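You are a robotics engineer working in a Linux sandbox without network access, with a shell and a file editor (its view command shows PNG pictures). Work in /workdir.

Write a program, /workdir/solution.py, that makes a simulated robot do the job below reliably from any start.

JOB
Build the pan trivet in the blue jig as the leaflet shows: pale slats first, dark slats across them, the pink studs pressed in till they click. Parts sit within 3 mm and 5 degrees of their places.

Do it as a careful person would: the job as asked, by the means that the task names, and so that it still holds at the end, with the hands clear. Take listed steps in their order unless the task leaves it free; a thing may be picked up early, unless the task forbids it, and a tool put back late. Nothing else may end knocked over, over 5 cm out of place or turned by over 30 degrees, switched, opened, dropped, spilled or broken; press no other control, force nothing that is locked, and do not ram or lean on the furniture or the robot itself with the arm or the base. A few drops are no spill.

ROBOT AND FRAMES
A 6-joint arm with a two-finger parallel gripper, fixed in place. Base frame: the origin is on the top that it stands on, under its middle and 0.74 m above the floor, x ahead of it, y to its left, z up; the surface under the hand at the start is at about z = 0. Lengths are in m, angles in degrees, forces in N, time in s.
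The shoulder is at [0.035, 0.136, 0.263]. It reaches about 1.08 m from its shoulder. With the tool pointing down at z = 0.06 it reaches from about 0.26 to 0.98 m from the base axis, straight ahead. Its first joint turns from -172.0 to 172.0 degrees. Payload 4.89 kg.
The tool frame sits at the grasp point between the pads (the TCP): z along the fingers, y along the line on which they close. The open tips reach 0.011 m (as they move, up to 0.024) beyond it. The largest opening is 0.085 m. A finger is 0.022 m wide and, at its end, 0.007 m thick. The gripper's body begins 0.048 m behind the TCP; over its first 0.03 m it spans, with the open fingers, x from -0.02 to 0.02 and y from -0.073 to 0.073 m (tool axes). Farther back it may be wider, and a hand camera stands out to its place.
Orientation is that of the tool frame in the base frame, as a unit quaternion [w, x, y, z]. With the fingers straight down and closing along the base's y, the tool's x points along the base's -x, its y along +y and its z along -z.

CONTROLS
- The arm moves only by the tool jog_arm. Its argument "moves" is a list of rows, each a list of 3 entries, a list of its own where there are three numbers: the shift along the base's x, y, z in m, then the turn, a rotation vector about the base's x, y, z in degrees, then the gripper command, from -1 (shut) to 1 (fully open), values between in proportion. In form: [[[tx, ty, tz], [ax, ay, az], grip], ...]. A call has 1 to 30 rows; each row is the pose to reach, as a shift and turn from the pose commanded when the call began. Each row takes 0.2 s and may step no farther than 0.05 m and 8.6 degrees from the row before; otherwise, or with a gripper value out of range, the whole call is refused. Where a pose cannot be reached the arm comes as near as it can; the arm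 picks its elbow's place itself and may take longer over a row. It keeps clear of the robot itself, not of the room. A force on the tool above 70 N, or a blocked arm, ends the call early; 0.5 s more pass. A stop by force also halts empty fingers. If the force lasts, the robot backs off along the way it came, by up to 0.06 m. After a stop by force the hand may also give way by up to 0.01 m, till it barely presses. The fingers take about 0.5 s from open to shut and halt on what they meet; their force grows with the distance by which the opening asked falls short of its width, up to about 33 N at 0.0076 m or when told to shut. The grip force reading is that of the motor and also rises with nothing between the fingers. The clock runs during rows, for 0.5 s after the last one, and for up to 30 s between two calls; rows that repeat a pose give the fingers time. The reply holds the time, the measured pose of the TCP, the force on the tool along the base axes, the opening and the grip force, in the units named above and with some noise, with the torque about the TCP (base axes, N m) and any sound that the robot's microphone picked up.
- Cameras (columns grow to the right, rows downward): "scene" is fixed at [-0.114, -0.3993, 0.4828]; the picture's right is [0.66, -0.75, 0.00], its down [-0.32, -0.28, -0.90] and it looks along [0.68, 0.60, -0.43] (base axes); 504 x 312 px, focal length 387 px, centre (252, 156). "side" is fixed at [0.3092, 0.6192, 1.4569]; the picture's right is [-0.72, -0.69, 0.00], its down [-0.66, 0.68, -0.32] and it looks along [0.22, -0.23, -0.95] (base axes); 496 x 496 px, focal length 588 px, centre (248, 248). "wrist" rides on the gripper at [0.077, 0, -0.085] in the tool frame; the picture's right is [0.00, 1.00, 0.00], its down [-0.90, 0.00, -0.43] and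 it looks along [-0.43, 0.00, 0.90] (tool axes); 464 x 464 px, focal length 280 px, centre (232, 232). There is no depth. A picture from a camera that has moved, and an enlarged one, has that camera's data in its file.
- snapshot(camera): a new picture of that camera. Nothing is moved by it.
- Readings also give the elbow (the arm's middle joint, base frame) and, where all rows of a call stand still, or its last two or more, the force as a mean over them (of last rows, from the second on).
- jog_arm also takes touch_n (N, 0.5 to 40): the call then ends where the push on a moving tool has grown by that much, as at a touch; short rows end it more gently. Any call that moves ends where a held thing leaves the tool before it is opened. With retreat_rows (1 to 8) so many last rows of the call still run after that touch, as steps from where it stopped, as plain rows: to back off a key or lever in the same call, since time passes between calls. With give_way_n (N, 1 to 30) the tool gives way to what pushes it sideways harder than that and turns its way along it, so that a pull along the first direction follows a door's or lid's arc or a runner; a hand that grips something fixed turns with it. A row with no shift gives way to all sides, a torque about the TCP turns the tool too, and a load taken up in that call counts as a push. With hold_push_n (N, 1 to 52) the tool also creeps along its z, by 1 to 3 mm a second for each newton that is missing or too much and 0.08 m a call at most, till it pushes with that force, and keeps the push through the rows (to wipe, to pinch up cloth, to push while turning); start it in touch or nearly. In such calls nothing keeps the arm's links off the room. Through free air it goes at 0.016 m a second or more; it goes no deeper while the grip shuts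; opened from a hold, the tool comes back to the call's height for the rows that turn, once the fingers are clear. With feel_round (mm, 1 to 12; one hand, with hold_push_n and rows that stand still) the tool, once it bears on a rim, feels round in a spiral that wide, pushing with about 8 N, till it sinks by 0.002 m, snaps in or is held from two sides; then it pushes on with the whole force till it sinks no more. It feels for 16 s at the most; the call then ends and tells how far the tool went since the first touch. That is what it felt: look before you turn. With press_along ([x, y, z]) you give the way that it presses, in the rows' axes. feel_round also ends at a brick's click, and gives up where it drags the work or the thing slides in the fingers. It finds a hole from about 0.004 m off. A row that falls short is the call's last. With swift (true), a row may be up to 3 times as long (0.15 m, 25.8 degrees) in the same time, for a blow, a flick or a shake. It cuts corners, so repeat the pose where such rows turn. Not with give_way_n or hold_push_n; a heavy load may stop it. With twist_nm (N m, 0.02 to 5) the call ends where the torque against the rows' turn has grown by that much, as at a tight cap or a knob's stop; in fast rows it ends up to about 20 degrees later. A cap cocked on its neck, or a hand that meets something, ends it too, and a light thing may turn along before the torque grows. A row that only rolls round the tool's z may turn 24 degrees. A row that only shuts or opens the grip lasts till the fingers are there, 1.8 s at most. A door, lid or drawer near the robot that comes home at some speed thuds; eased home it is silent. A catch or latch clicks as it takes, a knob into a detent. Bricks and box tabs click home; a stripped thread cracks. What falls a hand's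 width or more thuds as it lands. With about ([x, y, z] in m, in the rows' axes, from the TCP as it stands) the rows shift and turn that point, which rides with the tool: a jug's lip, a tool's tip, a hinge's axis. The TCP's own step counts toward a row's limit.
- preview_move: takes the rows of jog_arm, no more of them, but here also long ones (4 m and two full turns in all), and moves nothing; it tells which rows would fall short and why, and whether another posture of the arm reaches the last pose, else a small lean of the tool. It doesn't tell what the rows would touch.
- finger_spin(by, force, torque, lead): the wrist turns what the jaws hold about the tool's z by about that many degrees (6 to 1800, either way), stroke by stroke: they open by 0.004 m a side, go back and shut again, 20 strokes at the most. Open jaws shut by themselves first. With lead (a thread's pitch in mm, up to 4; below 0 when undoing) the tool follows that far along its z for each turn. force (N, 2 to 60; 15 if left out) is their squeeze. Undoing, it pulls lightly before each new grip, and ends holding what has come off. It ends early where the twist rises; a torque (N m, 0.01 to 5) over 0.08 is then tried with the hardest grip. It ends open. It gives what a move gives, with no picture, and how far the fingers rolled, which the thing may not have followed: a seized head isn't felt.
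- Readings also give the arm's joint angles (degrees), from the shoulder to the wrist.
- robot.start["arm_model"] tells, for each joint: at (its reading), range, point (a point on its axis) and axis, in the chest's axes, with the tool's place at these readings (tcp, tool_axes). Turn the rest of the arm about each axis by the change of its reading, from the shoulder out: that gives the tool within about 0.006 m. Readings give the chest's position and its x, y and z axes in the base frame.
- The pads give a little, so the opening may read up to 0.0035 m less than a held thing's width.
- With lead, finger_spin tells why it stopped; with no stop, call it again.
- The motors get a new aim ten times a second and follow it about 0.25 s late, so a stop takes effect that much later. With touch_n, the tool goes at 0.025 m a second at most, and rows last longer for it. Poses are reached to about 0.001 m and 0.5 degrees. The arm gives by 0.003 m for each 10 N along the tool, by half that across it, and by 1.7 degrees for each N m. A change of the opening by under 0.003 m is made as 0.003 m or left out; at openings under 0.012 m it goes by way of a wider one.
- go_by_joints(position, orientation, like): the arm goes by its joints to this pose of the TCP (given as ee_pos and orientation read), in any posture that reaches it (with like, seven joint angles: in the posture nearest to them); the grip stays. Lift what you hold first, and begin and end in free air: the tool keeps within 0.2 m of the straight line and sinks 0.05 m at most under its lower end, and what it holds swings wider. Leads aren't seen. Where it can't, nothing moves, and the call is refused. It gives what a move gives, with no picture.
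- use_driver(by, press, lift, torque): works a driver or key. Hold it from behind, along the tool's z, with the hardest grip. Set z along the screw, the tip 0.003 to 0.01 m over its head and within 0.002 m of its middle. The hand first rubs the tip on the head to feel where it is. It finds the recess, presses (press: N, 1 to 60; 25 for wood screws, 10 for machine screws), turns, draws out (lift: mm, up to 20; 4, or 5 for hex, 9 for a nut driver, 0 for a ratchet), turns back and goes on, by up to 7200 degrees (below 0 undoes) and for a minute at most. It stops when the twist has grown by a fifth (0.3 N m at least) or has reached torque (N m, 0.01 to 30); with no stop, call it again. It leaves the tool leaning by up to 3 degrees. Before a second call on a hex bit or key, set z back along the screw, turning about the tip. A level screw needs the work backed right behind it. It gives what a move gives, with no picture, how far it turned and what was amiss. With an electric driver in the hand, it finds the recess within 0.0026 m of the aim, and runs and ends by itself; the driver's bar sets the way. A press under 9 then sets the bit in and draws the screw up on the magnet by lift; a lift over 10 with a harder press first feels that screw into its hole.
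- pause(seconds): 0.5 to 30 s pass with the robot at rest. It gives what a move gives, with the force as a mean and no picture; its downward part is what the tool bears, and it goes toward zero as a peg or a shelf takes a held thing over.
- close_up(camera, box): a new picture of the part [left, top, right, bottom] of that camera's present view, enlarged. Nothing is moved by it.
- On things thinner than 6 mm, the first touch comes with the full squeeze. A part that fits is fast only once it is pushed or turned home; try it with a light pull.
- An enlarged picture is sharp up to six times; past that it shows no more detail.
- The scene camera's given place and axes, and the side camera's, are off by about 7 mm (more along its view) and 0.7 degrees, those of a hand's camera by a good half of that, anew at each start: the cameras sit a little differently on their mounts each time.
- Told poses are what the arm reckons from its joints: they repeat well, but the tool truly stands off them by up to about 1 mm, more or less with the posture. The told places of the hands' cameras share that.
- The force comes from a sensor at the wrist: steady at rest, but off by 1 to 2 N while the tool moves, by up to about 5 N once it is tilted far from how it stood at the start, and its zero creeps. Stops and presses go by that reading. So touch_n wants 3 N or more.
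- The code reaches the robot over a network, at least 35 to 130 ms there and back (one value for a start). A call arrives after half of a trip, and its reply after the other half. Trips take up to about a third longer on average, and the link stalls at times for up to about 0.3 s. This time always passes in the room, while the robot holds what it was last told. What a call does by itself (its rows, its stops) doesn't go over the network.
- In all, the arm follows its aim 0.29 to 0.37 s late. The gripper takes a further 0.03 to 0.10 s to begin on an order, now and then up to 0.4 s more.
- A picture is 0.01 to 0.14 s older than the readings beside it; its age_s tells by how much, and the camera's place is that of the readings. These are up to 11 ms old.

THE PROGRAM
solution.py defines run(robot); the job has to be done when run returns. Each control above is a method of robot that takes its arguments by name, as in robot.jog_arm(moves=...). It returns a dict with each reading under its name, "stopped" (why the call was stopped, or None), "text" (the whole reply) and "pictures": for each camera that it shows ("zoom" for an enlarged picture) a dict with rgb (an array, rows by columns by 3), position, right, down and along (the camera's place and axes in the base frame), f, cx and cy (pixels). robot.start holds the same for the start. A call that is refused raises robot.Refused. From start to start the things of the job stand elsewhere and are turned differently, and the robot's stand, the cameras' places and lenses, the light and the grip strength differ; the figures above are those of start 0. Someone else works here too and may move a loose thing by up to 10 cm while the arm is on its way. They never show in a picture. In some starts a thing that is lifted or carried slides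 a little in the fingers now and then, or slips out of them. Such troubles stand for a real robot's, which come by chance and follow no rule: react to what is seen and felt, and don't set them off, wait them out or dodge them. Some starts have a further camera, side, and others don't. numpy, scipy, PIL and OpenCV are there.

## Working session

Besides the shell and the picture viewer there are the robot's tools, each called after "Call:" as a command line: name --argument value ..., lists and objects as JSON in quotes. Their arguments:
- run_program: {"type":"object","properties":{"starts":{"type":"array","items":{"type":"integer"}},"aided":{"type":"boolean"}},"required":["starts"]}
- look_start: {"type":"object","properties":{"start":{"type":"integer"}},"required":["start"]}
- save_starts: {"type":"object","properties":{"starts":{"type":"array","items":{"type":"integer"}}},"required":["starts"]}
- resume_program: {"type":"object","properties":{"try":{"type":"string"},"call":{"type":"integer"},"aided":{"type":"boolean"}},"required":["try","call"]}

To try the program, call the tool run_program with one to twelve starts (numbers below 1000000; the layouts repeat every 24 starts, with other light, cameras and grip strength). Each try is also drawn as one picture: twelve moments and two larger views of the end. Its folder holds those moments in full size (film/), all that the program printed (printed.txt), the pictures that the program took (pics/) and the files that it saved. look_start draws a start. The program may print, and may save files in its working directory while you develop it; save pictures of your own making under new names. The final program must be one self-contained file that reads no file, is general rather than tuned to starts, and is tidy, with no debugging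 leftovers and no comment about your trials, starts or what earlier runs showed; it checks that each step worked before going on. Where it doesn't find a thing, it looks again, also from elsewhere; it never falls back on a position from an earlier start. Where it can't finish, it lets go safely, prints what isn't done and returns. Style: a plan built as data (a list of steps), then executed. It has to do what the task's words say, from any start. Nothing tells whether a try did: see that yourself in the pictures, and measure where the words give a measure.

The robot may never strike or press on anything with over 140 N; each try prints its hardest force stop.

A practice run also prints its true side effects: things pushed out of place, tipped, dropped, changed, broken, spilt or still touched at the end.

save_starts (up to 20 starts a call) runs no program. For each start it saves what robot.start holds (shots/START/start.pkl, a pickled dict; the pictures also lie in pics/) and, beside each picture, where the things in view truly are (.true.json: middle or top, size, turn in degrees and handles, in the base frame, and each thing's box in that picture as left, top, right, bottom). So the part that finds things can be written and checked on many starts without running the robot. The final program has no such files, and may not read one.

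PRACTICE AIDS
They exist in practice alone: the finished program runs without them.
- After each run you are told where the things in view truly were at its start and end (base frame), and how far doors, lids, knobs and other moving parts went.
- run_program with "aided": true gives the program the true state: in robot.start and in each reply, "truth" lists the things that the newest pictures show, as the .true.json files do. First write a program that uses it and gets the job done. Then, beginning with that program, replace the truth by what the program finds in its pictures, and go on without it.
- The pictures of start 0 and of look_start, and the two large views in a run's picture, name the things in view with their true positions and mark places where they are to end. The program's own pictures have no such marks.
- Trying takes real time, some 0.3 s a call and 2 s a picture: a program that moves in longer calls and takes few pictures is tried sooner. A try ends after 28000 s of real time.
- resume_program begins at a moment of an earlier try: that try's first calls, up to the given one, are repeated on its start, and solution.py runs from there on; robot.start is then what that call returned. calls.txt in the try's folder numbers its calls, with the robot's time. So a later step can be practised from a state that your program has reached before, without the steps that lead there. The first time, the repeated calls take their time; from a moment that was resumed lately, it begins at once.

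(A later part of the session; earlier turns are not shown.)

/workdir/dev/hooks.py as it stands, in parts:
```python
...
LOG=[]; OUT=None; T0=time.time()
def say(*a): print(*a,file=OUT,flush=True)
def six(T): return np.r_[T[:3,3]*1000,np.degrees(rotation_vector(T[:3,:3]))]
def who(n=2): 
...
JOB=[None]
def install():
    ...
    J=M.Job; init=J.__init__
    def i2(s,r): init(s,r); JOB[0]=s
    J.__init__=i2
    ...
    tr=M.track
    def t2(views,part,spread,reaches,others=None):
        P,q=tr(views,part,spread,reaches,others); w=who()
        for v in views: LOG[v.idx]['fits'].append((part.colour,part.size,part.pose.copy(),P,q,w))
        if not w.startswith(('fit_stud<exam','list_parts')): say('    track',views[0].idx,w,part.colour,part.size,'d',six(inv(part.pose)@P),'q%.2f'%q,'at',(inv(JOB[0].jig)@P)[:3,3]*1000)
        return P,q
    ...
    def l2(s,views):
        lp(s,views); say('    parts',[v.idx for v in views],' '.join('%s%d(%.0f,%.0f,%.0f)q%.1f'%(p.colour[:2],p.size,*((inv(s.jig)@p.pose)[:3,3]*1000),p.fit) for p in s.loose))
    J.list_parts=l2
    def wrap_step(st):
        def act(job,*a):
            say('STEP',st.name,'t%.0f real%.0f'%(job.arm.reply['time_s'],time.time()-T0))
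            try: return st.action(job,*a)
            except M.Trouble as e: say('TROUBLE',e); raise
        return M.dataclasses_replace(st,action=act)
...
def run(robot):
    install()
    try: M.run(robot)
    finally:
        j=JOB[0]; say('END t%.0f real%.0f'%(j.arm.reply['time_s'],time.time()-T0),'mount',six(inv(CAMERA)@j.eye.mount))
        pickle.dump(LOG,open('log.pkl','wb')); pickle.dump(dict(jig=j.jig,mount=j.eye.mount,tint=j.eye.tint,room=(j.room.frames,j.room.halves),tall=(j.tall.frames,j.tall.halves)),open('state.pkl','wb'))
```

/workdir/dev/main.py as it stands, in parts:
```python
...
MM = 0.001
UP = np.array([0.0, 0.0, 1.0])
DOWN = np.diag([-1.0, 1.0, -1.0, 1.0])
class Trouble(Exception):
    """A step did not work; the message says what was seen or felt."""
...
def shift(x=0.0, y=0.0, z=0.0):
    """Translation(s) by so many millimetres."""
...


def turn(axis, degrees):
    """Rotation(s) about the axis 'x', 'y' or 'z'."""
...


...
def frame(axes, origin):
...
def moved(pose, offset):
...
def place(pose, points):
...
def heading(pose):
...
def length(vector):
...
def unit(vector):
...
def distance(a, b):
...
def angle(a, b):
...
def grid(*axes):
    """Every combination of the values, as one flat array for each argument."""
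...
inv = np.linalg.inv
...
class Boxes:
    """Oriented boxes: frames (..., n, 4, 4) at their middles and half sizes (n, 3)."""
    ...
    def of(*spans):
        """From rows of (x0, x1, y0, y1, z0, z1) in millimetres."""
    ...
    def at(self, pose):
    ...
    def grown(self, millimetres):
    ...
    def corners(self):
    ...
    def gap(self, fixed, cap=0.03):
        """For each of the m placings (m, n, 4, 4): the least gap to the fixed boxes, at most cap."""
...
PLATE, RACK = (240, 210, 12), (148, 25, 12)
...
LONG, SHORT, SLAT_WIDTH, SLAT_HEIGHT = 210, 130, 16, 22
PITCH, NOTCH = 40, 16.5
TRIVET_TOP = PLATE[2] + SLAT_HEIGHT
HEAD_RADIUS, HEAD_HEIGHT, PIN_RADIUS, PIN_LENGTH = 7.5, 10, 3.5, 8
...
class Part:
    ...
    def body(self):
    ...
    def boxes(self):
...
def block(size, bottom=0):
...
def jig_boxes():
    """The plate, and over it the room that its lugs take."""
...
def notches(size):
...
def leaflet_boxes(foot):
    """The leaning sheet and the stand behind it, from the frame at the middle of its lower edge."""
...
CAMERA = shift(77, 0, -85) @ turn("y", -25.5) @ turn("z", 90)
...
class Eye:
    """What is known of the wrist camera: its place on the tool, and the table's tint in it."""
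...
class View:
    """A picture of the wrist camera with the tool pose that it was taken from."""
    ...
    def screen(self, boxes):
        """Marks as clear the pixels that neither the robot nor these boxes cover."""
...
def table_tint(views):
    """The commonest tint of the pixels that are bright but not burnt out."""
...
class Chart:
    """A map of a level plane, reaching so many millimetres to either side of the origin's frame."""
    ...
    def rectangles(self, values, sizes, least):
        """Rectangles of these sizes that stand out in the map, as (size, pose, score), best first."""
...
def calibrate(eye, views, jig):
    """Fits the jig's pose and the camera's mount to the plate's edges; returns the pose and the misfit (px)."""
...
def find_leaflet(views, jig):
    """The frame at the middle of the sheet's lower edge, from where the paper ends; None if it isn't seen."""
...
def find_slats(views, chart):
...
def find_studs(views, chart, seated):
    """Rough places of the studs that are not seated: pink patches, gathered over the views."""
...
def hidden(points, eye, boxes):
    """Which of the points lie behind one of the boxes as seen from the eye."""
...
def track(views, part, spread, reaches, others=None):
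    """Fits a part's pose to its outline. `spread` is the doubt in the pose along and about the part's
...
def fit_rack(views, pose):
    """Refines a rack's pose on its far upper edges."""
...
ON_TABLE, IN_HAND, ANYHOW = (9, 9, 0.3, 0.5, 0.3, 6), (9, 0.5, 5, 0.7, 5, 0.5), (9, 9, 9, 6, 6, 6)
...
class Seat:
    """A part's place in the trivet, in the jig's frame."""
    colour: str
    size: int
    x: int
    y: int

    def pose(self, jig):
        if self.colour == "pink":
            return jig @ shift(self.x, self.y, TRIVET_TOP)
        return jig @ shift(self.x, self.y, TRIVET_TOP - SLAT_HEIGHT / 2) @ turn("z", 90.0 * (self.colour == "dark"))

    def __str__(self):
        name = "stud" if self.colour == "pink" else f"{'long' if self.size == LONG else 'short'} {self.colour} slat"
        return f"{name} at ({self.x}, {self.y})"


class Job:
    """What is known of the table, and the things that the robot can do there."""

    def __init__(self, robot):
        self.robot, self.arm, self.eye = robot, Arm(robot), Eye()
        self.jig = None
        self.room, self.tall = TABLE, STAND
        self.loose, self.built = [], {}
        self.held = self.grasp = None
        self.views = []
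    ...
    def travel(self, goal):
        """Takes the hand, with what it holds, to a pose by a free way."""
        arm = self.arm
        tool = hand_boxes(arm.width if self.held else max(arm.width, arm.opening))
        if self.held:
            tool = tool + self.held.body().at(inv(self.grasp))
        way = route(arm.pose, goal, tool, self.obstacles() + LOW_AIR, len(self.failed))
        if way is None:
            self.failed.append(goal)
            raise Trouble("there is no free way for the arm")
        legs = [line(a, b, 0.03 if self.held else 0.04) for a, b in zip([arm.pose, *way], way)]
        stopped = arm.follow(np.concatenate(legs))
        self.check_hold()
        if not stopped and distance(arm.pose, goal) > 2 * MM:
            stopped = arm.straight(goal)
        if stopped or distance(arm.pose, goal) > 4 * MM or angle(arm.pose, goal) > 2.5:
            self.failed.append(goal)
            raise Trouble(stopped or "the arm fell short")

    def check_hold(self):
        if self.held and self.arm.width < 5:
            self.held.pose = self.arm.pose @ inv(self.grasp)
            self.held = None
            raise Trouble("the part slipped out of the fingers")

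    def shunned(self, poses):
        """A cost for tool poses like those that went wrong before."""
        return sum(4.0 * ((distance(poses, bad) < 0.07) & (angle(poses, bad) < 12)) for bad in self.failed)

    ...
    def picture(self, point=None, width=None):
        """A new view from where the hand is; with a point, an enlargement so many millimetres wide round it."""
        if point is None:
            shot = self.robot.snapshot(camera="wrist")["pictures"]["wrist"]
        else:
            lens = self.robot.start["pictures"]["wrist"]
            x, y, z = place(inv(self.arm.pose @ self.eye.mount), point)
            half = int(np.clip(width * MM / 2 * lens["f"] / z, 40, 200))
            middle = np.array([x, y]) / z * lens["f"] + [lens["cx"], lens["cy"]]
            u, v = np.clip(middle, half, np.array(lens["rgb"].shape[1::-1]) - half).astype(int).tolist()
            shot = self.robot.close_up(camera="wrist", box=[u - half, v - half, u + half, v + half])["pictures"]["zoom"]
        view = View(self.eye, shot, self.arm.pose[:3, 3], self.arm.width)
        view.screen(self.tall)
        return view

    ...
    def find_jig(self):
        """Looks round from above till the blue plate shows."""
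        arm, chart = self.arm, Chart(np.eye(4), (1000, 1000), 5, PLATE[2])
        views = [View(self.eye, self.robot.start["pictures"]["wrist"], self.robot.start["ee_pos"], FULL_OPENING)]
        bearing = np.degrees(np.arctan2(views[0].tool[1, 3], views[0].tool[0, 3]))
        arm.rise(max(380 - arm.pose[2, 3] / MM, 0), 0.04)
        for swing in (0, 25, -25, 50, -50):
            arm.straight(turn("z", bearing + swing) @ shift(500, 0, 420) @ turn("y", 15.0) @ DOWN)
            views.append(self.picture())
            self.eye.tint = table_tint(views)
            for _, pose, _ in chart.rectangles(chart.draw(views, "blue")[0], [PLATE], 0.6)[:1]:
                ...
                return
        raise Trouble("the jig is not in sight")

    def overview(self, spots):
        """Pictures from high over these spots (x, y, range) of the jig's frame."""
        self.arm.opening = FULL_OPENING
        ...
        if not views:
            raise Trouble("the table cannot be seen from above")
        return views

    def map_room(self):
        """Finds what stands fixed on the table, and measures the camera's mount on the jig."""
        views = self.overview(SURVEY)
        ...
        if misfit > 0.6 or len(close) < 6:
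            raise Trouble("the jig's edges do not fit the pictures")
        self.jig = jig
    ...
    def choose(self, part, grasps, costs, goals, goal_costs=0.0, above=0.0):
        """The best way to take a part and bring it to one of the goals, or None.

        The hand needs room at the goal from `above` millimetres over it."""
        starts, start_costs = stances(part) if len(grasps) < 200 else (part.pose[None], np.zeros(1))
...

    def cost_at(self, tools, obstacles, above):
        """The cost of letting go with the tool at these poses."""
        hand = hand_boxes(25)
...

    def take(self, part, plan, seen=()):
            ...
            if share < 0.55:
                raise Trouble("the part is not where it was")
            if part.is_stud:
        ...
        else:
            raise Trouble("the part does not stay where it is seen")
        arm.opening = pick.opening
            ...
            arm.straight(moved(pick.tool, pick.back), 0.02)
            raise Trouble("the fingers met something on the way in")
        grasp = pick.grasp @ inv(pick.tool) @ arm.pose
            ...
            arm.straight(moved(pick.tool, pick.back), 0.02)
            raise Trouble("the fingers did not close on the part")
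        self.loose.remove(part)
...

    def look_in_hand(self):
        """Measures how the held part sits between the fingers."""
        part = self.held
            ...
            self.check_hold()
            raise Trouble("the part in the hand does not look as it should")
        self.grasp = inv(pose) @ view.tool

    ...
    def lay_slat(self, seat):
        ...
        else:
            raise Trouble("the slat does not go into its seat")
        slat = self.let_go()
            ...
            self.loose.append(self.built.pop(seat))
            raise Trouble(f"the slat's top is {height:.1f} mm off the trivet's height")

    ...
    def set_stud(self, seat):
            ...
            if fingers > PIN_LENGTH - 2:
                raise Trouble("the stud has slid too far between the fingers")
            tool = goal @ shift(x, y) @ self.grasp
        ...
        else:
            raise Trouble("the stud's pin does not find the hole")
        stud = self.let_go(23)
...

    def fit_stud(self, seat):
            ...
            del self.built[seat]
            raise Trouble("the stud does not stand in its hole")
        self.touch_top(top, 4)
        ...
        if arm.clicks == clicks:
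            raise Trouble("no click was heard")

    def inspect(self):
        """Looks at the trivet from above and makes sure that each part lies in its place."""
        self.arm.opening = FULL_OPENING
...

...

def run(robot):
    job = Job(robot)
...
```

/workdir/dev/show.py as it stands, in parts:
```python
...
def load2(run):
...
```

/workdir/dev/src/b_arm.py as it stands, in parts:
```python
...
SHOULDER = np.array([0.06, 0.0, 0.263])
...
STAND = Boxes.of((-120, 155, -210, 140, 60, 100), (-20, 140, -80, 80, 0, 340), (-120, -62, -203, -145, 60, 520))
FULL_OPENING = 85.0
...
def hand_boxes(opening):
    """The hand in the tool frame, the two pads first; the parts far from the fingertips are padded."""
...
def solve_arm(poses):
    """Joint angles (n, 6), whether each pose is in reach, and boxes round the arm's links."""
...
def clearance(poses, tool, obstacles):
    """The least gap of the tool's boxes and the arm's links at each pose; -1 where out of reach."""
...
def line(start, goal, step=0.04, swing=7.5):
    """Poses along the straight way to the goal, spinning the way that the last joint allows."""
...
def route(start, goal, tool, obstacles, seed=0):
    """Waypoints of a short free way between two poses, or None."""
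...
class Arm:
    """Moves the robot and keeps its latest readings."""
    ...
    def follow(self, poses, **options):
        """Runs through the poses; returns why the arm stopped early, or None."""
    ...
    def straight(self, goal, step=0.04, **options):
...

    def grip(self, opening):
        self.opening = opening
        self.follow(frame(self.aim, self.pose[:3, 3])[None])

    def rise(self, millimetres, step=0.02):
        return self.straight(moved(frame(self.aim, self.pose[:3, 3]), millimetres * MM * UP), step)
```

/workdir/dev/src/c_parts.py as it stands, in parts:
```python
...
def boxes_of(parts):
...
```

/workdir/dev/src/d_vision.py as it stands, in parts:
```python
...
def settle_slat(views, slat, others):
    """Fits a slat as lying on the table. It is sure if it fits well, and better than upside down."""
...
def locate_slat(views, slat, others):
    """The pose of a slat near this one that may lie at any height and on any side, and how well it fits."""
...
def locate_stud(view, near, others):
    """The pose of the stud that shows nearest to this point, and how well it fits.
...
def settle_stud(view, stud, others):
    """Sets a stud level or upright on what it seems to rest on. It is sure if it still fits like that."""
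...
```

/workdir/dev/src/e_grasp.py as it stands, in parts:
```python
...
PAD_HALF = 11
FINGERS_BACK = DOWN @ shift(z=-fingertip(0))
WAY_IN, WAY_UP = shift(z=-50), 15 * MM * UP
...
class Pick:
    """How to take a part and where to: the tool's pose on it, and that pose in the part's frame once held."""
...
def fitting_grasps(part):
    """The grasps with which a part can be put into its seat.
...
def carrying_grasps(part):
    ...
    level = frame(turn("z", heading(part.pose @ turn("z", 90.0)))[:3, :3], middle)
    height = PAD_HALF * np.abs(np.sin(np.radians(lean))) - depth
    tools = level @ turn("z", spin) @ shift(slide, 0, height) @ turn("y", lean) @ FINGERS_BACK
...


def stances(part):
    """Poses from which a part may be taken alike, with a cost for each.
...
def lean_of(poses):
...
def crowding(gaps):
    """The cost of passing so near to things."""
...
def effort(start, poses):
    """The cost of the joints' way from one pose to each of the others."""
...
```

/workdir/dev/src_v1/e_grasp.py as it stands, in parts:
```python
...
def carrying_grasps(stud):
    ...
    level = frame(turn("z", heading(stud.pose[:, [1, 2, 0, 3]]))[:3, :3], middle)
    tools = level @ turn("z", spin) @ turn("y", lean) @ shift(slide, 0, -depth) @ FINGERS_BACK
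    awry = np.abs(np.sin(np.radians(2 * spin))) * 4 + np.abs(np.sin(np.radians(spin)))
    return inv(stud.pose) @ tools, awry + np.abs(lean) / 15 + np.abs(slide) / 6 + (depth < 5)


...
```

```bash
cd /workdir; python3 - <<'E'
p='dev/src/e_grasp.py'; s=open(p).read()
old=s[s.index("    height = PAD_HALF * np.abs(np.sin(np.radians(lean))) - depth"):s.index("    awry =")]
s=s.replace(old,'''    tools = level @ turn("z", spin) @ turn("y", lean) @ shift(slide, 0, -depth) @ FINGERS_BACK
''')
open(p,'w').write(s)
E
cat > dev/src/f_job.py <<'E'


# ---------------------------------------------------------------- the job

TABLE = Boxes.of((-2000, 2000, -2000, 2000, -100, 0))
LOW_AIR = Boxes.of((-2000, 2000, -2000, 2000, -100, SLAT_HEIGHT))

# In the jig's frame, whose y points away from the robot.
WALLS = Boxes.of((-1000, 1000, 420, 600, 0, 1500), (-1000, -820, -500, 500, 0, 1500), (820, 1000, -500, 500, 0, 1500))
WORK_AREA = (680, 360)
SURVEY = [(x, -20, 450) for x in (-420, -210, 0, 210, 420)]
WIDER_SURVEY = [(x, y, 330) for x, y in ((-560, 60), (-330, -200), (0, -240), (330, -200), (560, -60), (420, 170),
                                          (0, 60), (-380, 170))]
CALIBRATION = ((0, -30, 130, 90, 0), (70, -60, 70, 45, 0), (0, 0, 130, 0, 0), (-40, -30, 100, 0, -25),
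               (0, -30, 80, 270, 0), (0, 0, 130, 180, 0), (-70, -60, 70, 135, 0), (0, -40, 110, 90, 25))


@dataclass(frozen=True)
class Seat:
    """A part's place in the trivet, in the jig's frame."""
    colour: str
    size: int
    x: int
    y: int

    @property
    def kind(self):
        return self.colour, self.size

    def pose(self, jig):
        if self.colour == "pink":
            return jig @ shift(self.x, self.y, TRIVET_TOP)
        return jig @ shift(self.x, self.y, TRIVET_TOP - SLAT_HEIGHT / 2) @ turn("z", 90.0 * (self.colour == "dark"))

    def __str__(self):
        name = "stud" if self.colour == "pink" else f"{'long' if self.size == LONG else 'short'} {self.colour} slat"
        return f"{name} at ({self.x}, {self.y})"


def lies_in(part, home, above):
    """Whether a part lies the right way in the seat at this pose, or at most so many millimetres over it."""
    off = inv(home) @ part.pose
    x, y, z = off[:3, 3] / MM
    aligned = off[2, 2] > 0.96 and (part.is_stud or abs(off[1, 0]) < 0.06)
    return aligned and np.hypot(x, y) < 2.5 and -3 < z < above


class Job:
    """What is known of the table, and the things that the robot can do there."""

    def __init__(self, robot, seats):
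        self.robot, self.arm, self.eye = robot, Arm(robot), Eye()
        self.seats, self.jig = seats, None
        self.room, self.tall = TABLE, STAND
        self.loose, self.built, self.done = [], {}, set()
        self.held = self.grasp = None
        self.views, self.failed = [], []

    def parts(self, without=None):
        return [part for part in self.loose + list(self.built.values()) if part is not without]

    def obstacles(self, without=None):
        return self.room + boxes_of(self.parts(without))

    def lacking(self):
        """How many parts of each kind are needed but not known of."""
        return Counter(seat.kind for seat in self.seats) - Counter(part.kind for part in self.parts())

    # ---- moving

    def travel(self, goal):
        """Takes the hand, with what it holds, to a pose by a free way."""
        arm = self.arm
        tool = hand_boxes(arm.width if self.held else max(arm.width, arm.opening))
        if self.held:
            tool = tool + self.held.body().at(inv(self.grasp))
        way = route(arm.pose, goal, tool, self.obstacles() + LOW_AIR, len(self.failed))
        if way is None:
            self.failed.append(goal)
            raise Trouble("there is no free way for the arm")
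        legs = [line(a, b, 0.03 if self.held else 0.04) for a, b in zip([arm.pose, *way], way)]
        stopped = arm.follow(np.concatenate(legs))
        self.check_hold()
        if not stopped and distance(arm.pose, goal) > 2 * MM:
            stopped = arm.straight(goal)
        if stopped or distance(arm.pose, goal) > 4 * MM or angle(arm.pose, goal) > 2.5:
            self.failed.append(goal)
            raise Trouble(stopped or "the arm fell short")

    def check_hold(self):
        if self.held and self.arm.width < 5:
            self.held = None
            raise Trouble("the part slipped out of the fingers")

    def shunned(self, poses):
        """A cost for tool poses like those that went wrong before."""
        return sum(4.0 * ((distance(poses, bad) < 0.07) & (angle(poses, bad) < 12)) for bad in self.failed)

    # ---- looking

    def picture(self, point=None, width=None):
        """A new view from where the hand is; with a point, an enlargement so many millimetres wide round it."""
        if point is None:
            shot = self.robot.snapshot(camera="wrist")["pictures"]["wrist"]
        else:
            lens = self.robot.start["pictures"]["wrist"]
            x, y, z = place(inv(self.arm.pose @ self.eye.mount), point)
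            half = int(np.clip(width * MM / 2 * lens["f"] / z, 40, 200))
            middle = np.array([x, y]) / z * lens["f"] + [lens["cx"], lens["cy"]]
            u, v = np.clip(middle, half, np.array(lens["rgb"].shape[1::-1]) - half).astype(int).tolist()
            shot = self.robot.close_up(camera="wrist", box=[u - half, v - half, u + half, v + half])["pictures"]["zoom"]
        view = View(self.eye, shot, self.arm.pose[:3, 3], self.arm.width)
        return view if self.held else view.screen(self.tall)

    def go_and_see(self, point, range_, facing=None, way=-UP):
        """Brings the camera so many millimetres from a point, looking as nearly along `way` as it can.

        With `facing`, the picture's upright lies along that heading or against it."""
        spins = np.arange(0, 360, 15.0) if facing is None else facing + np.array([-15, 0, 15, 165, 180, 195])
        spin, roll, pitch, nearer = grid(spins, (-25, -12, 0, 12, 25), np.arange(-50, 31, 10), (1, 0.8))
        axes = turn("z", spin) @ turn("x", roll) @ turn("y", pitch) @ DOWN
        rays = axes[:, :3, :3] @ unit(np.array([-0.18, 0.0, 1.0]))
        eyes = point - rays * (range_ * nearer * MM)[:, None]
        poses = moved(axes, eyes - axes[:, :3, :3] @ CAMERA[:3, 3])
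        gaps = clearance(poses, hand_boxes(self.arm.opening), self.obstacles() + LOW_AIR)
        cost = 25 * (1 - rays @ way) + 5 * (1 - nearer) + effort(self.arm.pose, poses) + self.shunned(poses)
        if facing is not None:
            cost += 2 * np.abs(np.sin(np.radians(spin - facing)))
        around = point + np.array([[1, 0, 0], [-1, 0, 0], [0, 1, 0], [0, -1, 0]]) * 0.012
        for i in sorted(np.nonzero(gaps > 0.018)[0], key=cost.__getitem__):
            if not hidden(around, eyes[i], self.tall).any():
                self.travel(poses[i])
                return True
        return False

    def spot_jig(self, views, chart):
        """Takes the jig to be where the blue plate shows on the chart, if it does."""
        self.eye.tint = table_tint(views)
        for _, pose, _ in chart.rectangles(views, "blue", [PLATE], 0.6)[:1]:
            self.jig = pose if pose[:2, 1] @ (pose[:2, 3] - SHOULDER[:2]) > 0 else pose @ turn("z", 180.0)

    def find_jig(self):
        """Looks round from above till the blue plate shows."""
        arm, start = self.arm, self.robot.start
        views = [View(self.eye, start["pictures"]["wrist"], start["ee_pos"], FULL_OPENING).screen(STAND)]
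        bearing = np.degrees(np.arctan2(start["ee_pos"][1], start["ee_pos"][0]))
        arm.rise(max(380 - arm.pose[2, 3] / MM, 0), 0.04)
        for swing in (0, 25, -25, 50, -50):
            arm.straight(turn("z", bearing + swing) @ shift(500, 0, 420) @ turn("y", 15.0) @ DOWN)
            views.append(self.picture())
            self.spot_jig(views, Chart(np.eye(4), (1000, 1000), 5, PLATE[2]))
            if self.jig is not None:
                self.room = TABLE + (WALLS + Boxes.of((-400, 400, 170, 420, 0, 280))).at(self.jig)
                return
        raise Trouble("the jig is not in sight")

    def overview(self, spots):
        """Pictures from high over these spots (x, y, range) of the jig's frame."""
        self.arm.opening = FULL_OPENING
        ends = [length(place(self.jig, np.array(spot) * MM) - self.arm.pose[:3, 3]) for spot in (spots[0], spots[-1])]
        views = []
        for x, y, range_ in spots if ends[0] < ends[1] else spots[::-1]:
            if self.go_and_see(place(self.jig, np.array([x, y, 0]) * MM), range_, heading(self.jig)):
                views.append(self.picture())
        if not views:
            raise Trouble("the table cannot be seen from above")
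        return views

    def map_room(self):
        """Finds what stands fixed on the table, and measures the camera's mount on the jig."""
        views = self.overview(SURVEY)
        self.spot_jig(views, Chart(self.jig, (300, 300), 3, PLATE[2]))
        foot = find_leaflet(views, self.jig)
        if foot is None:
            views += self.overview(WIDER_SURVEY)
            foot = find_leaflet(views, self.jig)
        leaflet = Boxes.of((-350, 350, 200, 420, 0, 280)).at(self.jig) if foot is None else leaflet_boxes(foot)
        self.tall = STAND + leaflet.grown(3)
        self.room = TABLE + (WALLS + jig_boxes()).at(self.jig) + leaflet.grown(8)
        close = [min(views, key=lambda view: length((view.camera - self.jig)[:2, 3]))]
        for x, y, z, spin, lean in CALIBRATION:
            poses = self.jig @ shift(x, y, z) @ turn("z", spin + np.array([0.0, 15, -15])) @ turn("y", lean) @ DOWN
            for pose in poses[clearance(poses, hand_boxes(FULL_OPENING), self.room + LOW_AIR) > 0.018][:1]:
                self.travel(pose)
                close.append(self.picture())
        jig, misfit = calibrate(self.eye, close, self.jig)
        if misfit > 0.6 or len(close) < 6:
            raise Trouble("the jig's edges do not fit the pictures")
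        self.jig, self.views = jig, [view.screen(self.tall) for view in views]
        blue = Chart(jig, WORK_AREA, 3, RACK[2]).rectangles(views, "blue", [PLATE, RACK], 0.65)
        racks = [block(RACK).at(fit_rack(self.eye, views, pose)) for size, pose, _ in blue if size == RACK]
        self.room = sum(racks, TABLE + (WALLS + jig_boxes()).at(jig) + leaflet.grown(8))

    def list_parts(self, views):
        """Lists the loose parts that these views show: those that still lie as they did, then the others."""
        self.loose = [part for part in self.loose if part.sure and not part.is_stud
                      and track(views, part, np.array(RESTING) / 3, (2,), self.parts(part))[1] > 0.7]
        guesses = []
        for height in SLAT_LEVELS:
            kinds = [kind for kind in self.lacking() if kind[0] != "pink"]
            found = find_slats(views, Chart(self.jig, WORK_AREA, 2, height), kinds, self.parts(), 0.4)
            if height == SLAT_LEVELS[0]:
                likely = [slat for score, slat in found if score > 0.6]
                for slat in likely:
                    settle_slat(views, slat, self.parts() + [other for other in likely if other is not slat])
                self.loose += [slat for slat in likely if slat.sure]
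            guesses += [(score, slat) for score, slat in found if not slat.sure]
        for _, slat in sorted(guesses, key=lambda guess: -guess[0]):
            apart = all(length((slat.pose - other.pose)[:2, 3]) > 0.03 for other in self.loose if not other.sure)
            if apart and slat.kind in self.lacking():
                self.loose.append(slat)
        self.loose += find_studs(views, self.jig, WORK_AREA, self.parts())

    def survey(self):
        """With an empty hand, finds a loose part for each seat that is still empty, looking further if need be."""
        self.empty_hand()
        views, self.views = self.views or self.overview(SURVEY), []
        self.list_parts(views)
        if self.lacking():
            self.list_parts(views + self.overview(WIDER_SURVEY))

    def examine(self, part):
        """Finds how a part lies from close by: a stud from above, a slat from both sides."""
        middle, others = part.pose[:3, 3], self.parts(part)
        if part.is_stud:
            views = [self.picture(middle, 75)] if self.go_and_see(middle, 190) else []
        else:
            self.arm.opening, across = FULL_OPENING, unit(np.cross(UP, part.pose[:3, 0]))
            views = [self.picture() for side in (-0.45, 0.45) if self.go_and_see(middle, 280, way=unit(side * across - UP))]
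        if not views:
            raise Trouble("the part cannot be looked at")
        pose, share = locate_stud(views[0], middle, others) if part.is_stud else locate_slat(views, part, others)
        if share < 0.5:
            raise Trouble("the part is not where it was")
        part.pose, part.sure = pose, True
        if part.is_stud:
            settle_stud(views[0], part, others)

    # ---- taking and putting

    def choose(self, part, grasps, goals, goal_costs, above):
        """The best way to take a part and bring it to one of the goals, or None.

        The hand needs room at the goal from `above` millimetres over it."""
        starts, start_costs = stances(part)
        tools, costs = (starts[:, None] @ grasps.poses).reshape(-1, 4, 4), (start_costs[:, None] + grasps.costs).ravel()
        which = np.tile(np.arange(len(grasps.costs)), len(starts))
        usable = np.nonzero((lean_of(tools) < 66) & (lean_of(goals[:, None] @ grasps.poses).min(0) < 66)[which])[0]
        usable = usable[np.argsort(costs[usable])][:1500]
        if not len(usable):
            return None
        tools, costs, which = tools[usable], costs[usable], which[usable]
        around, others = self.obstacles(), self.obstacles(without=part)
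        openings, taking = (30, 23), []
        for opening in openings:
            hand = hand_boxes(opening)
            gaps = np.where(hand.at(tools).gap(part.boxes()) > 2 * MM, clearance(tools, hand, others), -1)
            for poses in (tools @ shift(z=-15), tools @ WAY_IN, moved(tools, WAY_UP)):
                good = np.nonzero(gaps > 0)[0]
                gaps[good] = np.minimum(gaps[good], clearance(poses[good], hand, around) + MM)
            taking.append(crowding(gaps) + (openings[0] - opening) / 5)
        costs = costs + np.min(taking, axis=0) + effort(self.arm.pose, tools) + self.shunned(tools)
        best, least = None, np.inf
        for i in np.argsort(costs)[:60]:
            if costs[i] < least:
                grasp = grasps.poses[which[i]]
                putting = self.cost_at(goals @ grasp, others, above) + goal_costs + effort(tools[i], goals @ grasp)
                if costs[i] + putting.min() < least:
                    least = costs[i] + putting.min()
                    best = Pick(tools[i], openings[np.argmin([t[i] for t in taking])], grasp, goals[putting.argmin()])
        return best

    def cost_at(self, tools, obstacles, above):
        """The cost of letting go with the tool at these poses."""
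        stages = (moved(tools, above * MM * UP), moved(tools, 0.04 * UP), moved(tools, above * MM * UP) @ WAY_IN)
        return crowding(np.min([clearance(poses, hand_boxes(25), obstacles) for poses in stages], axis=0)) + self.shunned(tools)

    def take(self, part, grasps, goals, goal_costs, above):
        """Grips a part so that it can go to one of the goals, and returns that goal; None if there is no way.

        The grasp is chosen again after a last look from the way in."""
        arm = self.arm
        for looks in range(4):
            pick = self.choose(part, grasps(part), goals, goal_costs, above)
            if pick is None:
                return None
            arm.opening = pick.opening
            if looks and distance(arm.pose, pick.tool @ WAY_IN) < 0.015 and angle(arm.pose, pick.tool) < 12:
                break
            self.travel(pick.tool @ WAY_IN)
            view = self.picture(part.pose[:3, 3], 60) if part.is_stud else self.picture()
            pose, share = track([view], part, RESTING if part.sure else ANYHOW, (14, 7, 3, 2), self.parts(part))
            if share < 0.55:
                part.sure = False
                raise Trouble("the part is not where it was")
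            part.pose = pose
        else:
            raise Trouble("the part does not stay where it is seen")
        if not arm.straight(pick.tool @ shift(z=-35)):
            arm.straight(pick.tool, 0.004, touch_n=5)
        grasp, arrived = pick.grasp @ inv(pick.tool) @ arm.pose, distance(arm.pose, pick.tool) < 2.5 * MM
        if arrived:
            arm.grip(0)
        if not (arrived and 6 < arm.width < 25):
            self.failed.append(pick.tool)
            part.sure = False
            arm.grip(pick.opening)
            arm.straight(pick.tool @ WAY_IN, 0.02)
            raise Trouble("the fingers did not close on the part" if arrived else "the fingers met something")
        self.loose.remove(part)
        self.held, self.grasp = part, grasp
        arm.follow(np.concatenate([moved(pick.tool, WAY_UP)[None], line(moved(pick.tool, WAY_UP), pick.tool @ WAY_IN, 0.015)]))
        self.check_hold()
        return pick.goal

    def look_in_hand(self):
        """Measures how the held part sits between the fingers."""
        part = self.held
        view = self.picture((self.arm.pose @ inv(self.grasp))[:3, 3], 45) if part.is_stud else self.picture()
        part.pose = view.tool @ inv(self.grasp)
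        doubt, reaches = (np.array(IN_HAND) * 0.6, (40, 20, 8, 4, 3)) if part.is_stud else (IN_HAND, (30, 15, 6, 3, 2))
        pose, share = track([view], part, doubt, reaches, self.parts(), view.tool[:3, :3])
        if share < 0.5:
            raise Trouble("the part in the hand does not look as it should")
        self.grasp = inv(pose) @ view.tool

    def let_go(self):
        """Opens the fingers where the held part is and draws them back; returns the part."""
        arm, part, self.held = self.arm, self.held, None
        part.pose = arm.pose @ inv(self.grasp)
        arm.grip(arm.width + 9)
        arm.straight(arm.aimed() @ WAY_IN, 0.02)
        return part

    def free_spots(self, part, standing=False):
        """Poses in which a part may be left on a bare piece of the table, with a cost for each.

        A stud lies on its side. A slat lies as it does in the trivet, or stands on an end."""
        x, y, spin = grid(np.arange(-400, 401, 40), np.arange(-220, 61, 40), np.arange(0, 360, 30))
        if part.is_stud or standing:
            rest = shift(z=part.size / 2 or HEAD_RADIUS) @ turn("y", -90.0)
        else:
            rest = shift(z=SLAT_HEIGHT / 2)
        spots = self.jig @ shift(x, y) @ turn("z", spin) @ rest
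        things = self.obstacles(without=part) + STAND.grown(110)
        gaps = part.body().at(spots).gap(Boxes(things.frames[1:], things.halves[1:]), cap=0.07)
        costs = 8 * distance(spots, part.pose) + 6 * distance(spots, self.jig) - 80 * (gaps - 0.07)
        good = sorted(np.nonzero(gaps > 0.02)[0], key=costs.__getitem__)
        return spots[good], costs[good]

    def put_down(self, goal, measure):
        """Leaves the held part on the table, if asked after a look at how it sits in the hand."""
        arm = self.arm
        self.travel(moved(goal @ self.grasp, 0.04 * UP))
        if measure:
            self.look_in_hand()
        arm.straight(moved(goal @ self.grasp, 0.012 * UP), 0.02)
        arm.straight(moved(goal @ self.grasp, -2 * MM * UP), 0.0015, touch_n=3)
        self.check_hold()
        part = self.let_go()
        part.sure = measure and not part.is_stud
        self.loose.append(part)

    def restage(self, part):
        """Moves a part to a bare spot, lying so that it can be taken from there for its seat.

        A slat that is not the right way up is stood on its end: then any of its sides can be gripped."""
        standing = not part.is_stud and part.pose[2, 2] < 0.7
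        spots, costs = self.free_spots(part, standing)
        grasps, others = fitting_grasps(part), self.obstacles(without=part)
        wanted = grasps.poses[np.abs(lean_of(spots[:1] @ grasps.poses) - 45 * (standing or part.is_stud)) < 12]
        handy = [i for i, spot in enumerate(spots[:200]) if (clearance(spot @ wanted, hand_boxes(30), others) > MM).mean() > 0.4]
        goal = self.take(part, carrying_grasps, spots[handy[:60]], costs[handy[:60]], 2) if handy else None
        if goal is not None:
            self.put_down(goal, measure=True)
        return goal is not None

    def empty_hand(self):
        """Lifts the hand clear of the table, and puts down what it holds."""
        arm = self.arm
        if arm.pose[2, 3] < 0.1:
            arm.rise(30)
        if self.held and arm.width < 5:
            self.held = None
        if self.held:
            self.held.pose = arm.pose @ inv(self.grasp)
            options = [self.free_spots(self.held, standing) for standing in (False, True)]
            spots, costs = (np.concatenate([option[k][:300] for option in options]) for k in (0, 1))
            tools = spots @ self.grasp
            costs = costs + self.cost_at(tools, self.obstacles(), 2) + effort(arm.pose, tools) + lean_of(tools) / 10
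            if not np.isfinite(costs).any():
                raise Trouble("there is no spot to put the part down")
            self.put_down(spots[costs.argmin()], measure=False)

    def fetch(self, seat, goals, above):
        """Takes the handiest loose part for a seat and returns the one of the goals that it is to go to.

        If the part turns out to lie in the seat already, it stays there and None is returned."""
        parts = [part for part in self.loose if part.kind == seat.kind]
        for part in sorted(parts, key=lambda part: distance(part.pose, goals[0]) - 5 * part.pose[2, 3]):
            for _ in range(3):
                if not part.sure:
                    self.examine(part)
                if lies_in(part, goals[0], above + 2):
                    self.loose.remove(part)
                    self.built[seat] = part
                    return None
                goal = self.take(part, fitting_grasps, goals, 0.0, above)
                if goal is not None:
                    return goal
                if not self.restage(part):
                    break
        raise Trouble("no part for it can be taken" if parts else "no part for it is in sight")

    # ---- building

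    def stand_over(self, top):
        """Brings the shut fingers, pointing down, over a level top; returns their pose for touching it."""
        self.arm.opening = 0
        tools = top @ turn("z", np.arange(0, 360, 90.0)) @ FINGERS_BACK
        tool = tools[(effort(self.arm.pose, tools) + self.cost_at(tools, self.obstacles(), 25)).argmin()]
        self.travel(moved(tool, 0.03 * UP))
        return tool

    def touch_top(self, tool, force):
        """Comes down till the fingertips press with this force; returns how far above the pose they stop (mm)."""
        self.arm.straight(moved(tool, 0.013 * UP), 0.02)
        self.arm.straight(moved(tool, -0.008 * UP), 0.0012, touch_n=force)
        return (self.arm.pose[2, 3] - tool[2, 3]) / MM

    def lower_slat(self, goal, dark):
        """Lowers the held slat into its seat, trying a little to either side if it catches.

        The fingers that hold a dark slat may meet the pale ones once it has entered their notches."""
        arm = self.arm
        self.travel(moved(goal @ self.grasp, 0.032 * UP))
        for x, y in ((0, 0), (1.5, 0), (-1.5, 0), (0, 1.5), (0, -1.5), (3, 0), (-3, 0)):
            self.look_in_hand()
            tool = goal @ shift(x, y) @ self.grasp
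            arm.straight(moved(tool, 0.027 * UP))
            self.check_hold()
            arm.follow(line(moved(tool, 0.027 * UP), moved(tool, -2 * MM * UP), 0.002), touch_n=10)
            self.check_hold()
            if (arm.pose[2, 3] - tool[2, 3]) / MM < (9.6 if dark else 3.5):
                return
            arm.straight(moved(tool, 0.032 * UP), 0.015)
        raise Trouble("the slat does not go into its seat")

    def lay_slat(self, seat):
        """Puts a slat into its seat, presses it down, and feels that it lies at the trivet's height."""
        home, dark = seat.pose(self.jig), seat.colour == "dark"
        if seat not in self.built:
            goal = self.fetch(seat, home @ turn("z", np.array([0.0, 180.0])), 11 if dark else 0)
            if goal is not None:
                self.lower_slat(goal, dark)
                self.built[seat] = self.let_go()
        slat = self.built[seat]
        slat.pose = home
        height = self.touch_top(self.stand_over(home @ shift(0 if dark else PITCH / 2, 0, SLAT_HEIGHT / 2)), 15)
        self.arm.rise(45)
        if abs(height) > 2.2:
            self.unbuild(seat)
            raise Trouble(f"the slat's top is {height:.1f} mm off the trivet's height")

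    def unbuild(self, seat):
        """Counts the part in a seat as loose again."""
        part = self.built.pop(seat)
        part.sure = False
        self.loose.append(part)
        self.done.discard(seat)

    def lower_stud(self, goal):
        """Stands the held stud in its hole, trying a little to either side if the pin catches."""
        arm = self.arm
        self.travel(moved(goal @ self.grasp, 0.03 * UP))
        arm.straight(moved(goal @ self.grasp, 0.014 * UP), 0.01)
        for x, y in ((0, 0), (1.6, 0), (-1.6, 0), (0, 1.6), (0, -1.6), (3.2, 0), (-3.2, 0)):
            self.check_hold()
            self.look_in_hand()
            fingers = max(-hand_boxes(arm.width).at(self.grasp).corners()[:4, :, 2].min() / MM, 0) + 0.5
            if fingers > PIN_LENGTH - 2:
                raise Trouble("the stud has slid too far between the fingers")
            tool = goal @ shift(x, y) @ self.grasp
            arm.straight(moved(tool, 0.012 * UP), 0.01)
            stopped = arm.straight(moved(tool, fingers * MM * UP), 0.001, touch_n=4)
            self.check_hold()
            if not stopped or (arm.pose[2, 3] - tool[2, 3]) / MM < PIN_LENGTH - 2.2:
                return
            arm.straight(moved(tool, 0.014 * UP), 0.01)
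        raise Trouble("the stud's pin does not find the hole")

    def press_in_stud(self, seat):
        """Sets a stud into its hole, on the dark slat as that was seen to lie, and presses it till it clicks."""
        arm, carrier = self.arm, Seat("dark", LONG, seat.x, 0)
        hole = self.built[carrier].pose @ inv(carrier.pose(self.jig)) @ seat.pose(self.jig)
        clicks = arm.clicks
        if seat not in self.built:
            goal = self.fetch(seat, hole @ turn("z", np.arange(0, 360, 15.0)), 7)
            if goal is not None:
                self.lower_stud(goal)
                self.built[seat] = self.let_go()
        stud = self.built[seat]
        stud.pose = hole
        tool = self.stand_over(hole @ shift(z=HEAD_HEIGHT))
        view = self.picture(hole[:3, 3], 50)
        pose, share = track([view], stud.at(moved(hole, MM * UP)), (2, 2, 2, 5, 5, 5), (24, 12, 6, 3), self.parts(stud))
        if share < 0.6 or not lies_in(stud.at(pose), hole, 7):
            self.unbuild(seat)
            raise Trouble("the stud does not stand in its hole")
        self.touch_top(tool, 4)
        rest, pushed = arm.reply["force"][2], 0
        while arm.clicks == clicks and arm.reply["force"][2] - rest < 52 and pushed < 27:
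            arm.rise(-3, 0.0015)
            pushed += 3
        arm.rise(45 + pushed)
        if arm.clicks == clicks:
            raise Trouble("no click was heard")

    def inspect(self):
        """Looks at the trivet from above and makes sure that each part lies in its place."""
        self.arm.opening = FULL_OPENING
        views = [self.picture() for facing in (0, 90) if self.go_and_see(self.jig[:3, 3], 290, heading(self.jig) + facing)]
        amiss = []
        for seat, part in self.built.items():
            home = seat.pose(self.jig)
            pose, share = track(views, part.at(home), np.array(RESTING) / 3, (4, 2, 2), self.parts(part))
            if share > 0.4 and lies_in(part.at(pose), home, 2):
                part.pose = pose
            else:
                amiss.append(seat)
        for seat in amiss:
            self.unbuild(seat)
        if amiss:
            raise Trouble("not in place: " + ", ".join(map(str, amiss)))

    def withdraw(self):
        """Leaves the hand empty and well above the work. What cannot be put aside is set down where it is."""
        arm = self.arm
        try:
            self.empty_hand()
        except Trouble:
            if self.held:
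                arm.straight(moved(arm.aimed(), -arm.pose[2, 3] * UP), 0.004, touch_n=4)
                self.let_go()
        arm.rise(max(120 - arm.pose[2, 3] / MM, 0))
E
cat > dev/src/g_plan.py <<'E'


# ---------------------------------------------------------------- the plan

PALE_SEATS = [Seat("pale", LONG, 0, y) for y in (0, 40, -40)] + [Seat("pale", SHORT, 0, y) for y in (80, -80)]
DARK_SEATS = [Seat("dark", LONG, x, 0) for x in (0, 40, -40)] + [Seat("dark", SHORT, x, 0) for x in (80, -80)]
STUD_SEATS = [Seat("pink", 0, x, y) for y in (60, -60) for x in (0, 40, -40)]


@dataclass(frozen=True)
class Step:
    """One step of the job. It counts as done while its seat, or else its name, is in the job's `done`."""
    name: str
    action: Callable
    seat: Seat = None
    needed_by_later_steps: bool = True
    tries: int = 6

    @property
    def result(self):
        return self.seat or self.name

    def carry_out(self, job):
        self.action(job, *[self.seat] if self.seat else [])
        job.done.add(self.result)


FIND_PARTS = Step("find the loose parts", Job.survey, tries=12)
PLAN = [Step("find the jig", Job.find_jig),
        Step("map the table", Job.map_room),
        FIND_PARTS,
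        *[Step(f"lay the {seat}", Job.lay_slat, seat) for seat in PALE_SEATS],
        Step("check the pale slats", Job.inspect),
        *[Step(f"lay the {seat}", Job.lay_slat, seat) for seat in DARK_SEATS],
        Step("check the dark slats", Job.inspect),
        *[Step(f"press in the {seat}", Job.press_in_stud, seat, needed_by_later_steps=False) for seat in STUD_SEATS],
        Step("check the trivet", Job.inspect)]


def next_step(job, failures):
    """The first step that is not done and has tries left, unless one that it needs has been given up."""
    for step in PLAN:
        if step.result not in job.done:
            if failures[step] < step.tries:
                return step
            if step.needed_by_later_steps:
                break
    return None


def run(robot):
    job, failures = Job(robot, PALE_SEATS + DARK_SEATS + STUD_SEATS), Counter()
    while step := next_step(job, failures):
        try:
            step.carry_out(job)
        except (Trouble, robot.Refused) as trouble:
            print(f"{step.name}: {trouble}")
            failures[step] += 1
            job.done.discard(FIND_PARTS.result)
    job.withdraw()
    left = [step.name for step in PLAN if step.result not in job.done]
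    print("not done: " + "; ".join(left) if left else "the trivet is built")
E
python3 - <<'E'
p='dev/src/b_arm.py'; s=open(p).read()
s=s.replace('''    def grip(self, opening):
        self.opening = opening
        self.follow(frame(self.aim, self.pose[:3, 3])[None])
''','''    def aimed(self):
        """The tool's pose with the orientation that it was last told."""
        return frame(self.aim, self.pose[:3, 3])

    def grip(self, opening):
        self.opening = opening
        self.follow(self.aimed()[None])
''').replace("moved(frame(self.aim, self.pose[:3, 3]), millimetres","moved(self.aimed(), millimetres")
open(p,'w').write(s)
s=open('dev/hooks.py').read()
s=s.replace("def i2(s,r): init(s,r); JOB[0]=s","def i2(s,*a): init(s,*a); JOB[0]=s")
s=s.replace("""def t2(views,part,spread,reaches,others=None):
        P,q=tr(views,part,spread,reaches,others); w=who()""","""def t2(views,part,*a,**k):
        P,q=tr(views,part,*a,**k); w=who()""")
s=s.replace("if not w.startswith(('fit_stud<exam','list_parts'))","if 'list_parts' not in w and not w.startswith(('locate_','inspect'))")
s=s.replace("*1000),p.fit) for p in s.loose))","*1000),p.sure) for p in s.loose))").replace("q%.1f'%(p.colour[:2]","%d'%(p.colour[:2]")
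i=s.index("    def wrap_step(st):"); j=s.index("def run(robot)")
s=s[:i]+'''    tv=J.travel
    def tv2(s,goal):
        try: tv(s,goal)
        except M.Trouble as e:
            say('    TRAVEL',e,'goal',six(goal),'is',six(s.arm.pose),'ang %.1f'%angle(goal,s.arm.pose),'q',solve_arm(goal[None])[0][0],s.arm.reply['text'][:900].replace('\\n',' | ')); raise
    J.travel=tv2
    ex=J.examine
    def ex2(s,p):
        ex(s,p); say('    examined',len(LOG)-1,p.kind,six(inv(s.jig)@p.pose),'z',p.pose[2,:3],p.sure)
    J.examine=ex2
    ins=J.inspect
    def in2(s):
        try: ins(s)
        finally: say('    inspect',len(LOG)-1,' '.join('%s(%.1f,%.1f)%.2f'%(c[:2],*(inv(P0)@P)[:2,3]*1000,q) for c,_,P0,P,q,w in LOG[-1]['fits']))
    J.inspect=in2
    co=M.Step.carry_out
    def co2(st,job):
        say('STEP',st.name,'t%.0f real%.0f'%(job.arm.reply['time_s'],time.time()-T0),'call',CALLS[0])
        try: co(st,job)
        except Exception as e: say('TROUBLE',e,'call',CALLS[0]); raise
    M.Step.carry_out=co2
CALLS=[0]
class Count:
    def __init__(s,r): s.r=r
    def __getattr__(s,n):
        a=getattr(s.r,n)
        if n in('jog_arm','snapshot','close_up','pause','preview_move'):
            def f(**k): CALLS[0]+=1; return a(**k)
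            return f
        return a
'''+s[j:]
s=s.replace("try: M.run(robot)","try: M.run(Count(robot))")
open('dev/hooks.py','w').write(s)
E
dev/build.sh; cat > dev/t.py <<'E'
from show import *
import main as M
class R: pass
def mkjob(S,eye):
    j=Job.__new__(Job); j.eye=eye; j.seats=PALE_SEATS+DARK_SEATS+STUD_SEATS; j.jig=S['jig']; j.room=Boxes(*S['room']); j.tall=Boxes(*S['tall']); j.loose=[]; j.built={}; j.failed=[]; j.held=None; return j
def pl(j): print(' '.join('%s%d(%.0f,%.0f,%.0f)%d'%(p.colour[:2],p.size,*((inv(j.jig)@p.pose)[:3,3]*1000),p.sure) for p in j.loose),dict(j.lacking()))
if __name__=='__main__':
  for run in ('014_start0','015_start22','015_start1','015_start2','015_start5'):
    L,V,eye,S=load2(run); j=mkjob(S,eye); t=time.time(); j.list_parts(V[2:7]); print(run,'%.1f'%(time.time()-t)); pl(j)
    if run=='014_start0':
        t=time.time(); j.list_parts(V[16:21]); print('%.1f'%(time.time()-t)); pl(j)
        p=[p for p in j.loose if not p.sure and not p.is_stud][0]; t=time.time()
        P,q=locate_slat([V[17],V[18],V[29]],p,j.parts(p)); print(six(inv(j.jig)@P),P[:3,3],q,time.time()-t)
E
cd dev; python3 t.py
```

```text
014_start0 5.8
pa130(-351,42,11)1 pa210(-178,50,11)1 pa130(-231,43,11)1 da130(176,34,11)1 pa210(-423,-115,11)1 pa210(-275,55,11)1 da210(274,80,11)1 da210(385,13,11)1 da210(225,63,11)1 da130(330,18,11)1 pi0(275,-75,7)0 pi0(-133,86,7)0 pi0(-176,-171,7)0 pi0(-337,-169,7)0 pi0(-47,-114,7)0 pi0(465,81,7)0 {}
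6.9
pa130(-351,42,11)1 pa130(-231,43,11)1 da130(176,34,11)1 pa210(-423,-115,11)1 pa210(-275,55,11)1 da210(274,80,11)1 da210(385,13,11)1 da210(225,63,11)1 da130(330,18,11)1 pa210(-66,10,33)0 pi0(274,-75,7)0 pi0(-177,-170,7)0 pi0(-47,-114,7)0 pi0(-337,-169,7)0 pi0(-133,87,7)0 pi0(464,82,7)0 {}
[ -64.9    8.1   27.8  -33.6  106.3 -107.7] [0.7 0.3 0. ] 0.8976510067114094 2.619281530380249
015_start22 5.8
pa130(-210,-4,11)1 pa210(-276,73,11)1 pa210(-168,93,11)1 da130(326,10,10)1 da210(276,66,10)1 pa210(-322,46,11)1 da210(366,97,10)1 da210(227,45,10)1 da130(160,-2,10)1 pa130(-406,100,11)1 pi0(260,-100,17)0 pi0(73,-156,7)0 pi0(-218,95,7)0 pi0(-82,149,7)0 pi0(423,43,7)0 pi0(-503,-100,7)0 {}
015_start1 10.0
pa210(-275,50,11)1 pa210(-171,69,11)1 pa130(-239,23,11)1 da130(157,-3,11)1 da130(325,10,11)1 da210(282,110,11)1 da210(366,34,11)1 da210(225,98,11)1 pa210(-312,68,11)0 pa130(-414,92,11)0 pi0(196,-38,7)0 pi0(-252,-74,7)0 pi0(410,105,7)0 pi0(-42,-171,7)0 pi0(-350,-154,7)0 pi0(273,-126,7)0 {}
015_start2 5.8
pa130(-406,-3,11)1 pa130(-200,48,11)1 pa210(-325,50,11)1 pa210(-155,23,11)1 da130(148,111,11)1 da210(413,106,11)1 da210(240,62,11)1 da210(275,50,11)1 da130(334,-5,11)1 pa210(-285,47,11)1 pi0(380,-72,7)0 pi0(244,-148,7)0 pi0(-373,122,7)0 pi0(-121,-163,7)0 pi0(-57,-145,7)0 pi0(-260,-100,17)0 {}
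015_start5 5.7
pa210(-325,50,11)1 pa130(-234,25,11)1 pa210(-286,107,11)1 pa210(-173,19,11)1 da130(360,-100,11)1 da210(276,56,11)1 pa130(-394,85,11)1 da210(220,58,11)1 da210(389,114,11)1 da130(164,-38,11)1 pi0(302,-73,7)0 pi0(59,-122,7)0 pi0(-395,-60,7)0 pi0(67,-196,7)0 pi0(-260,-100,17)0 pi0(260,-101,17)0 {}
```

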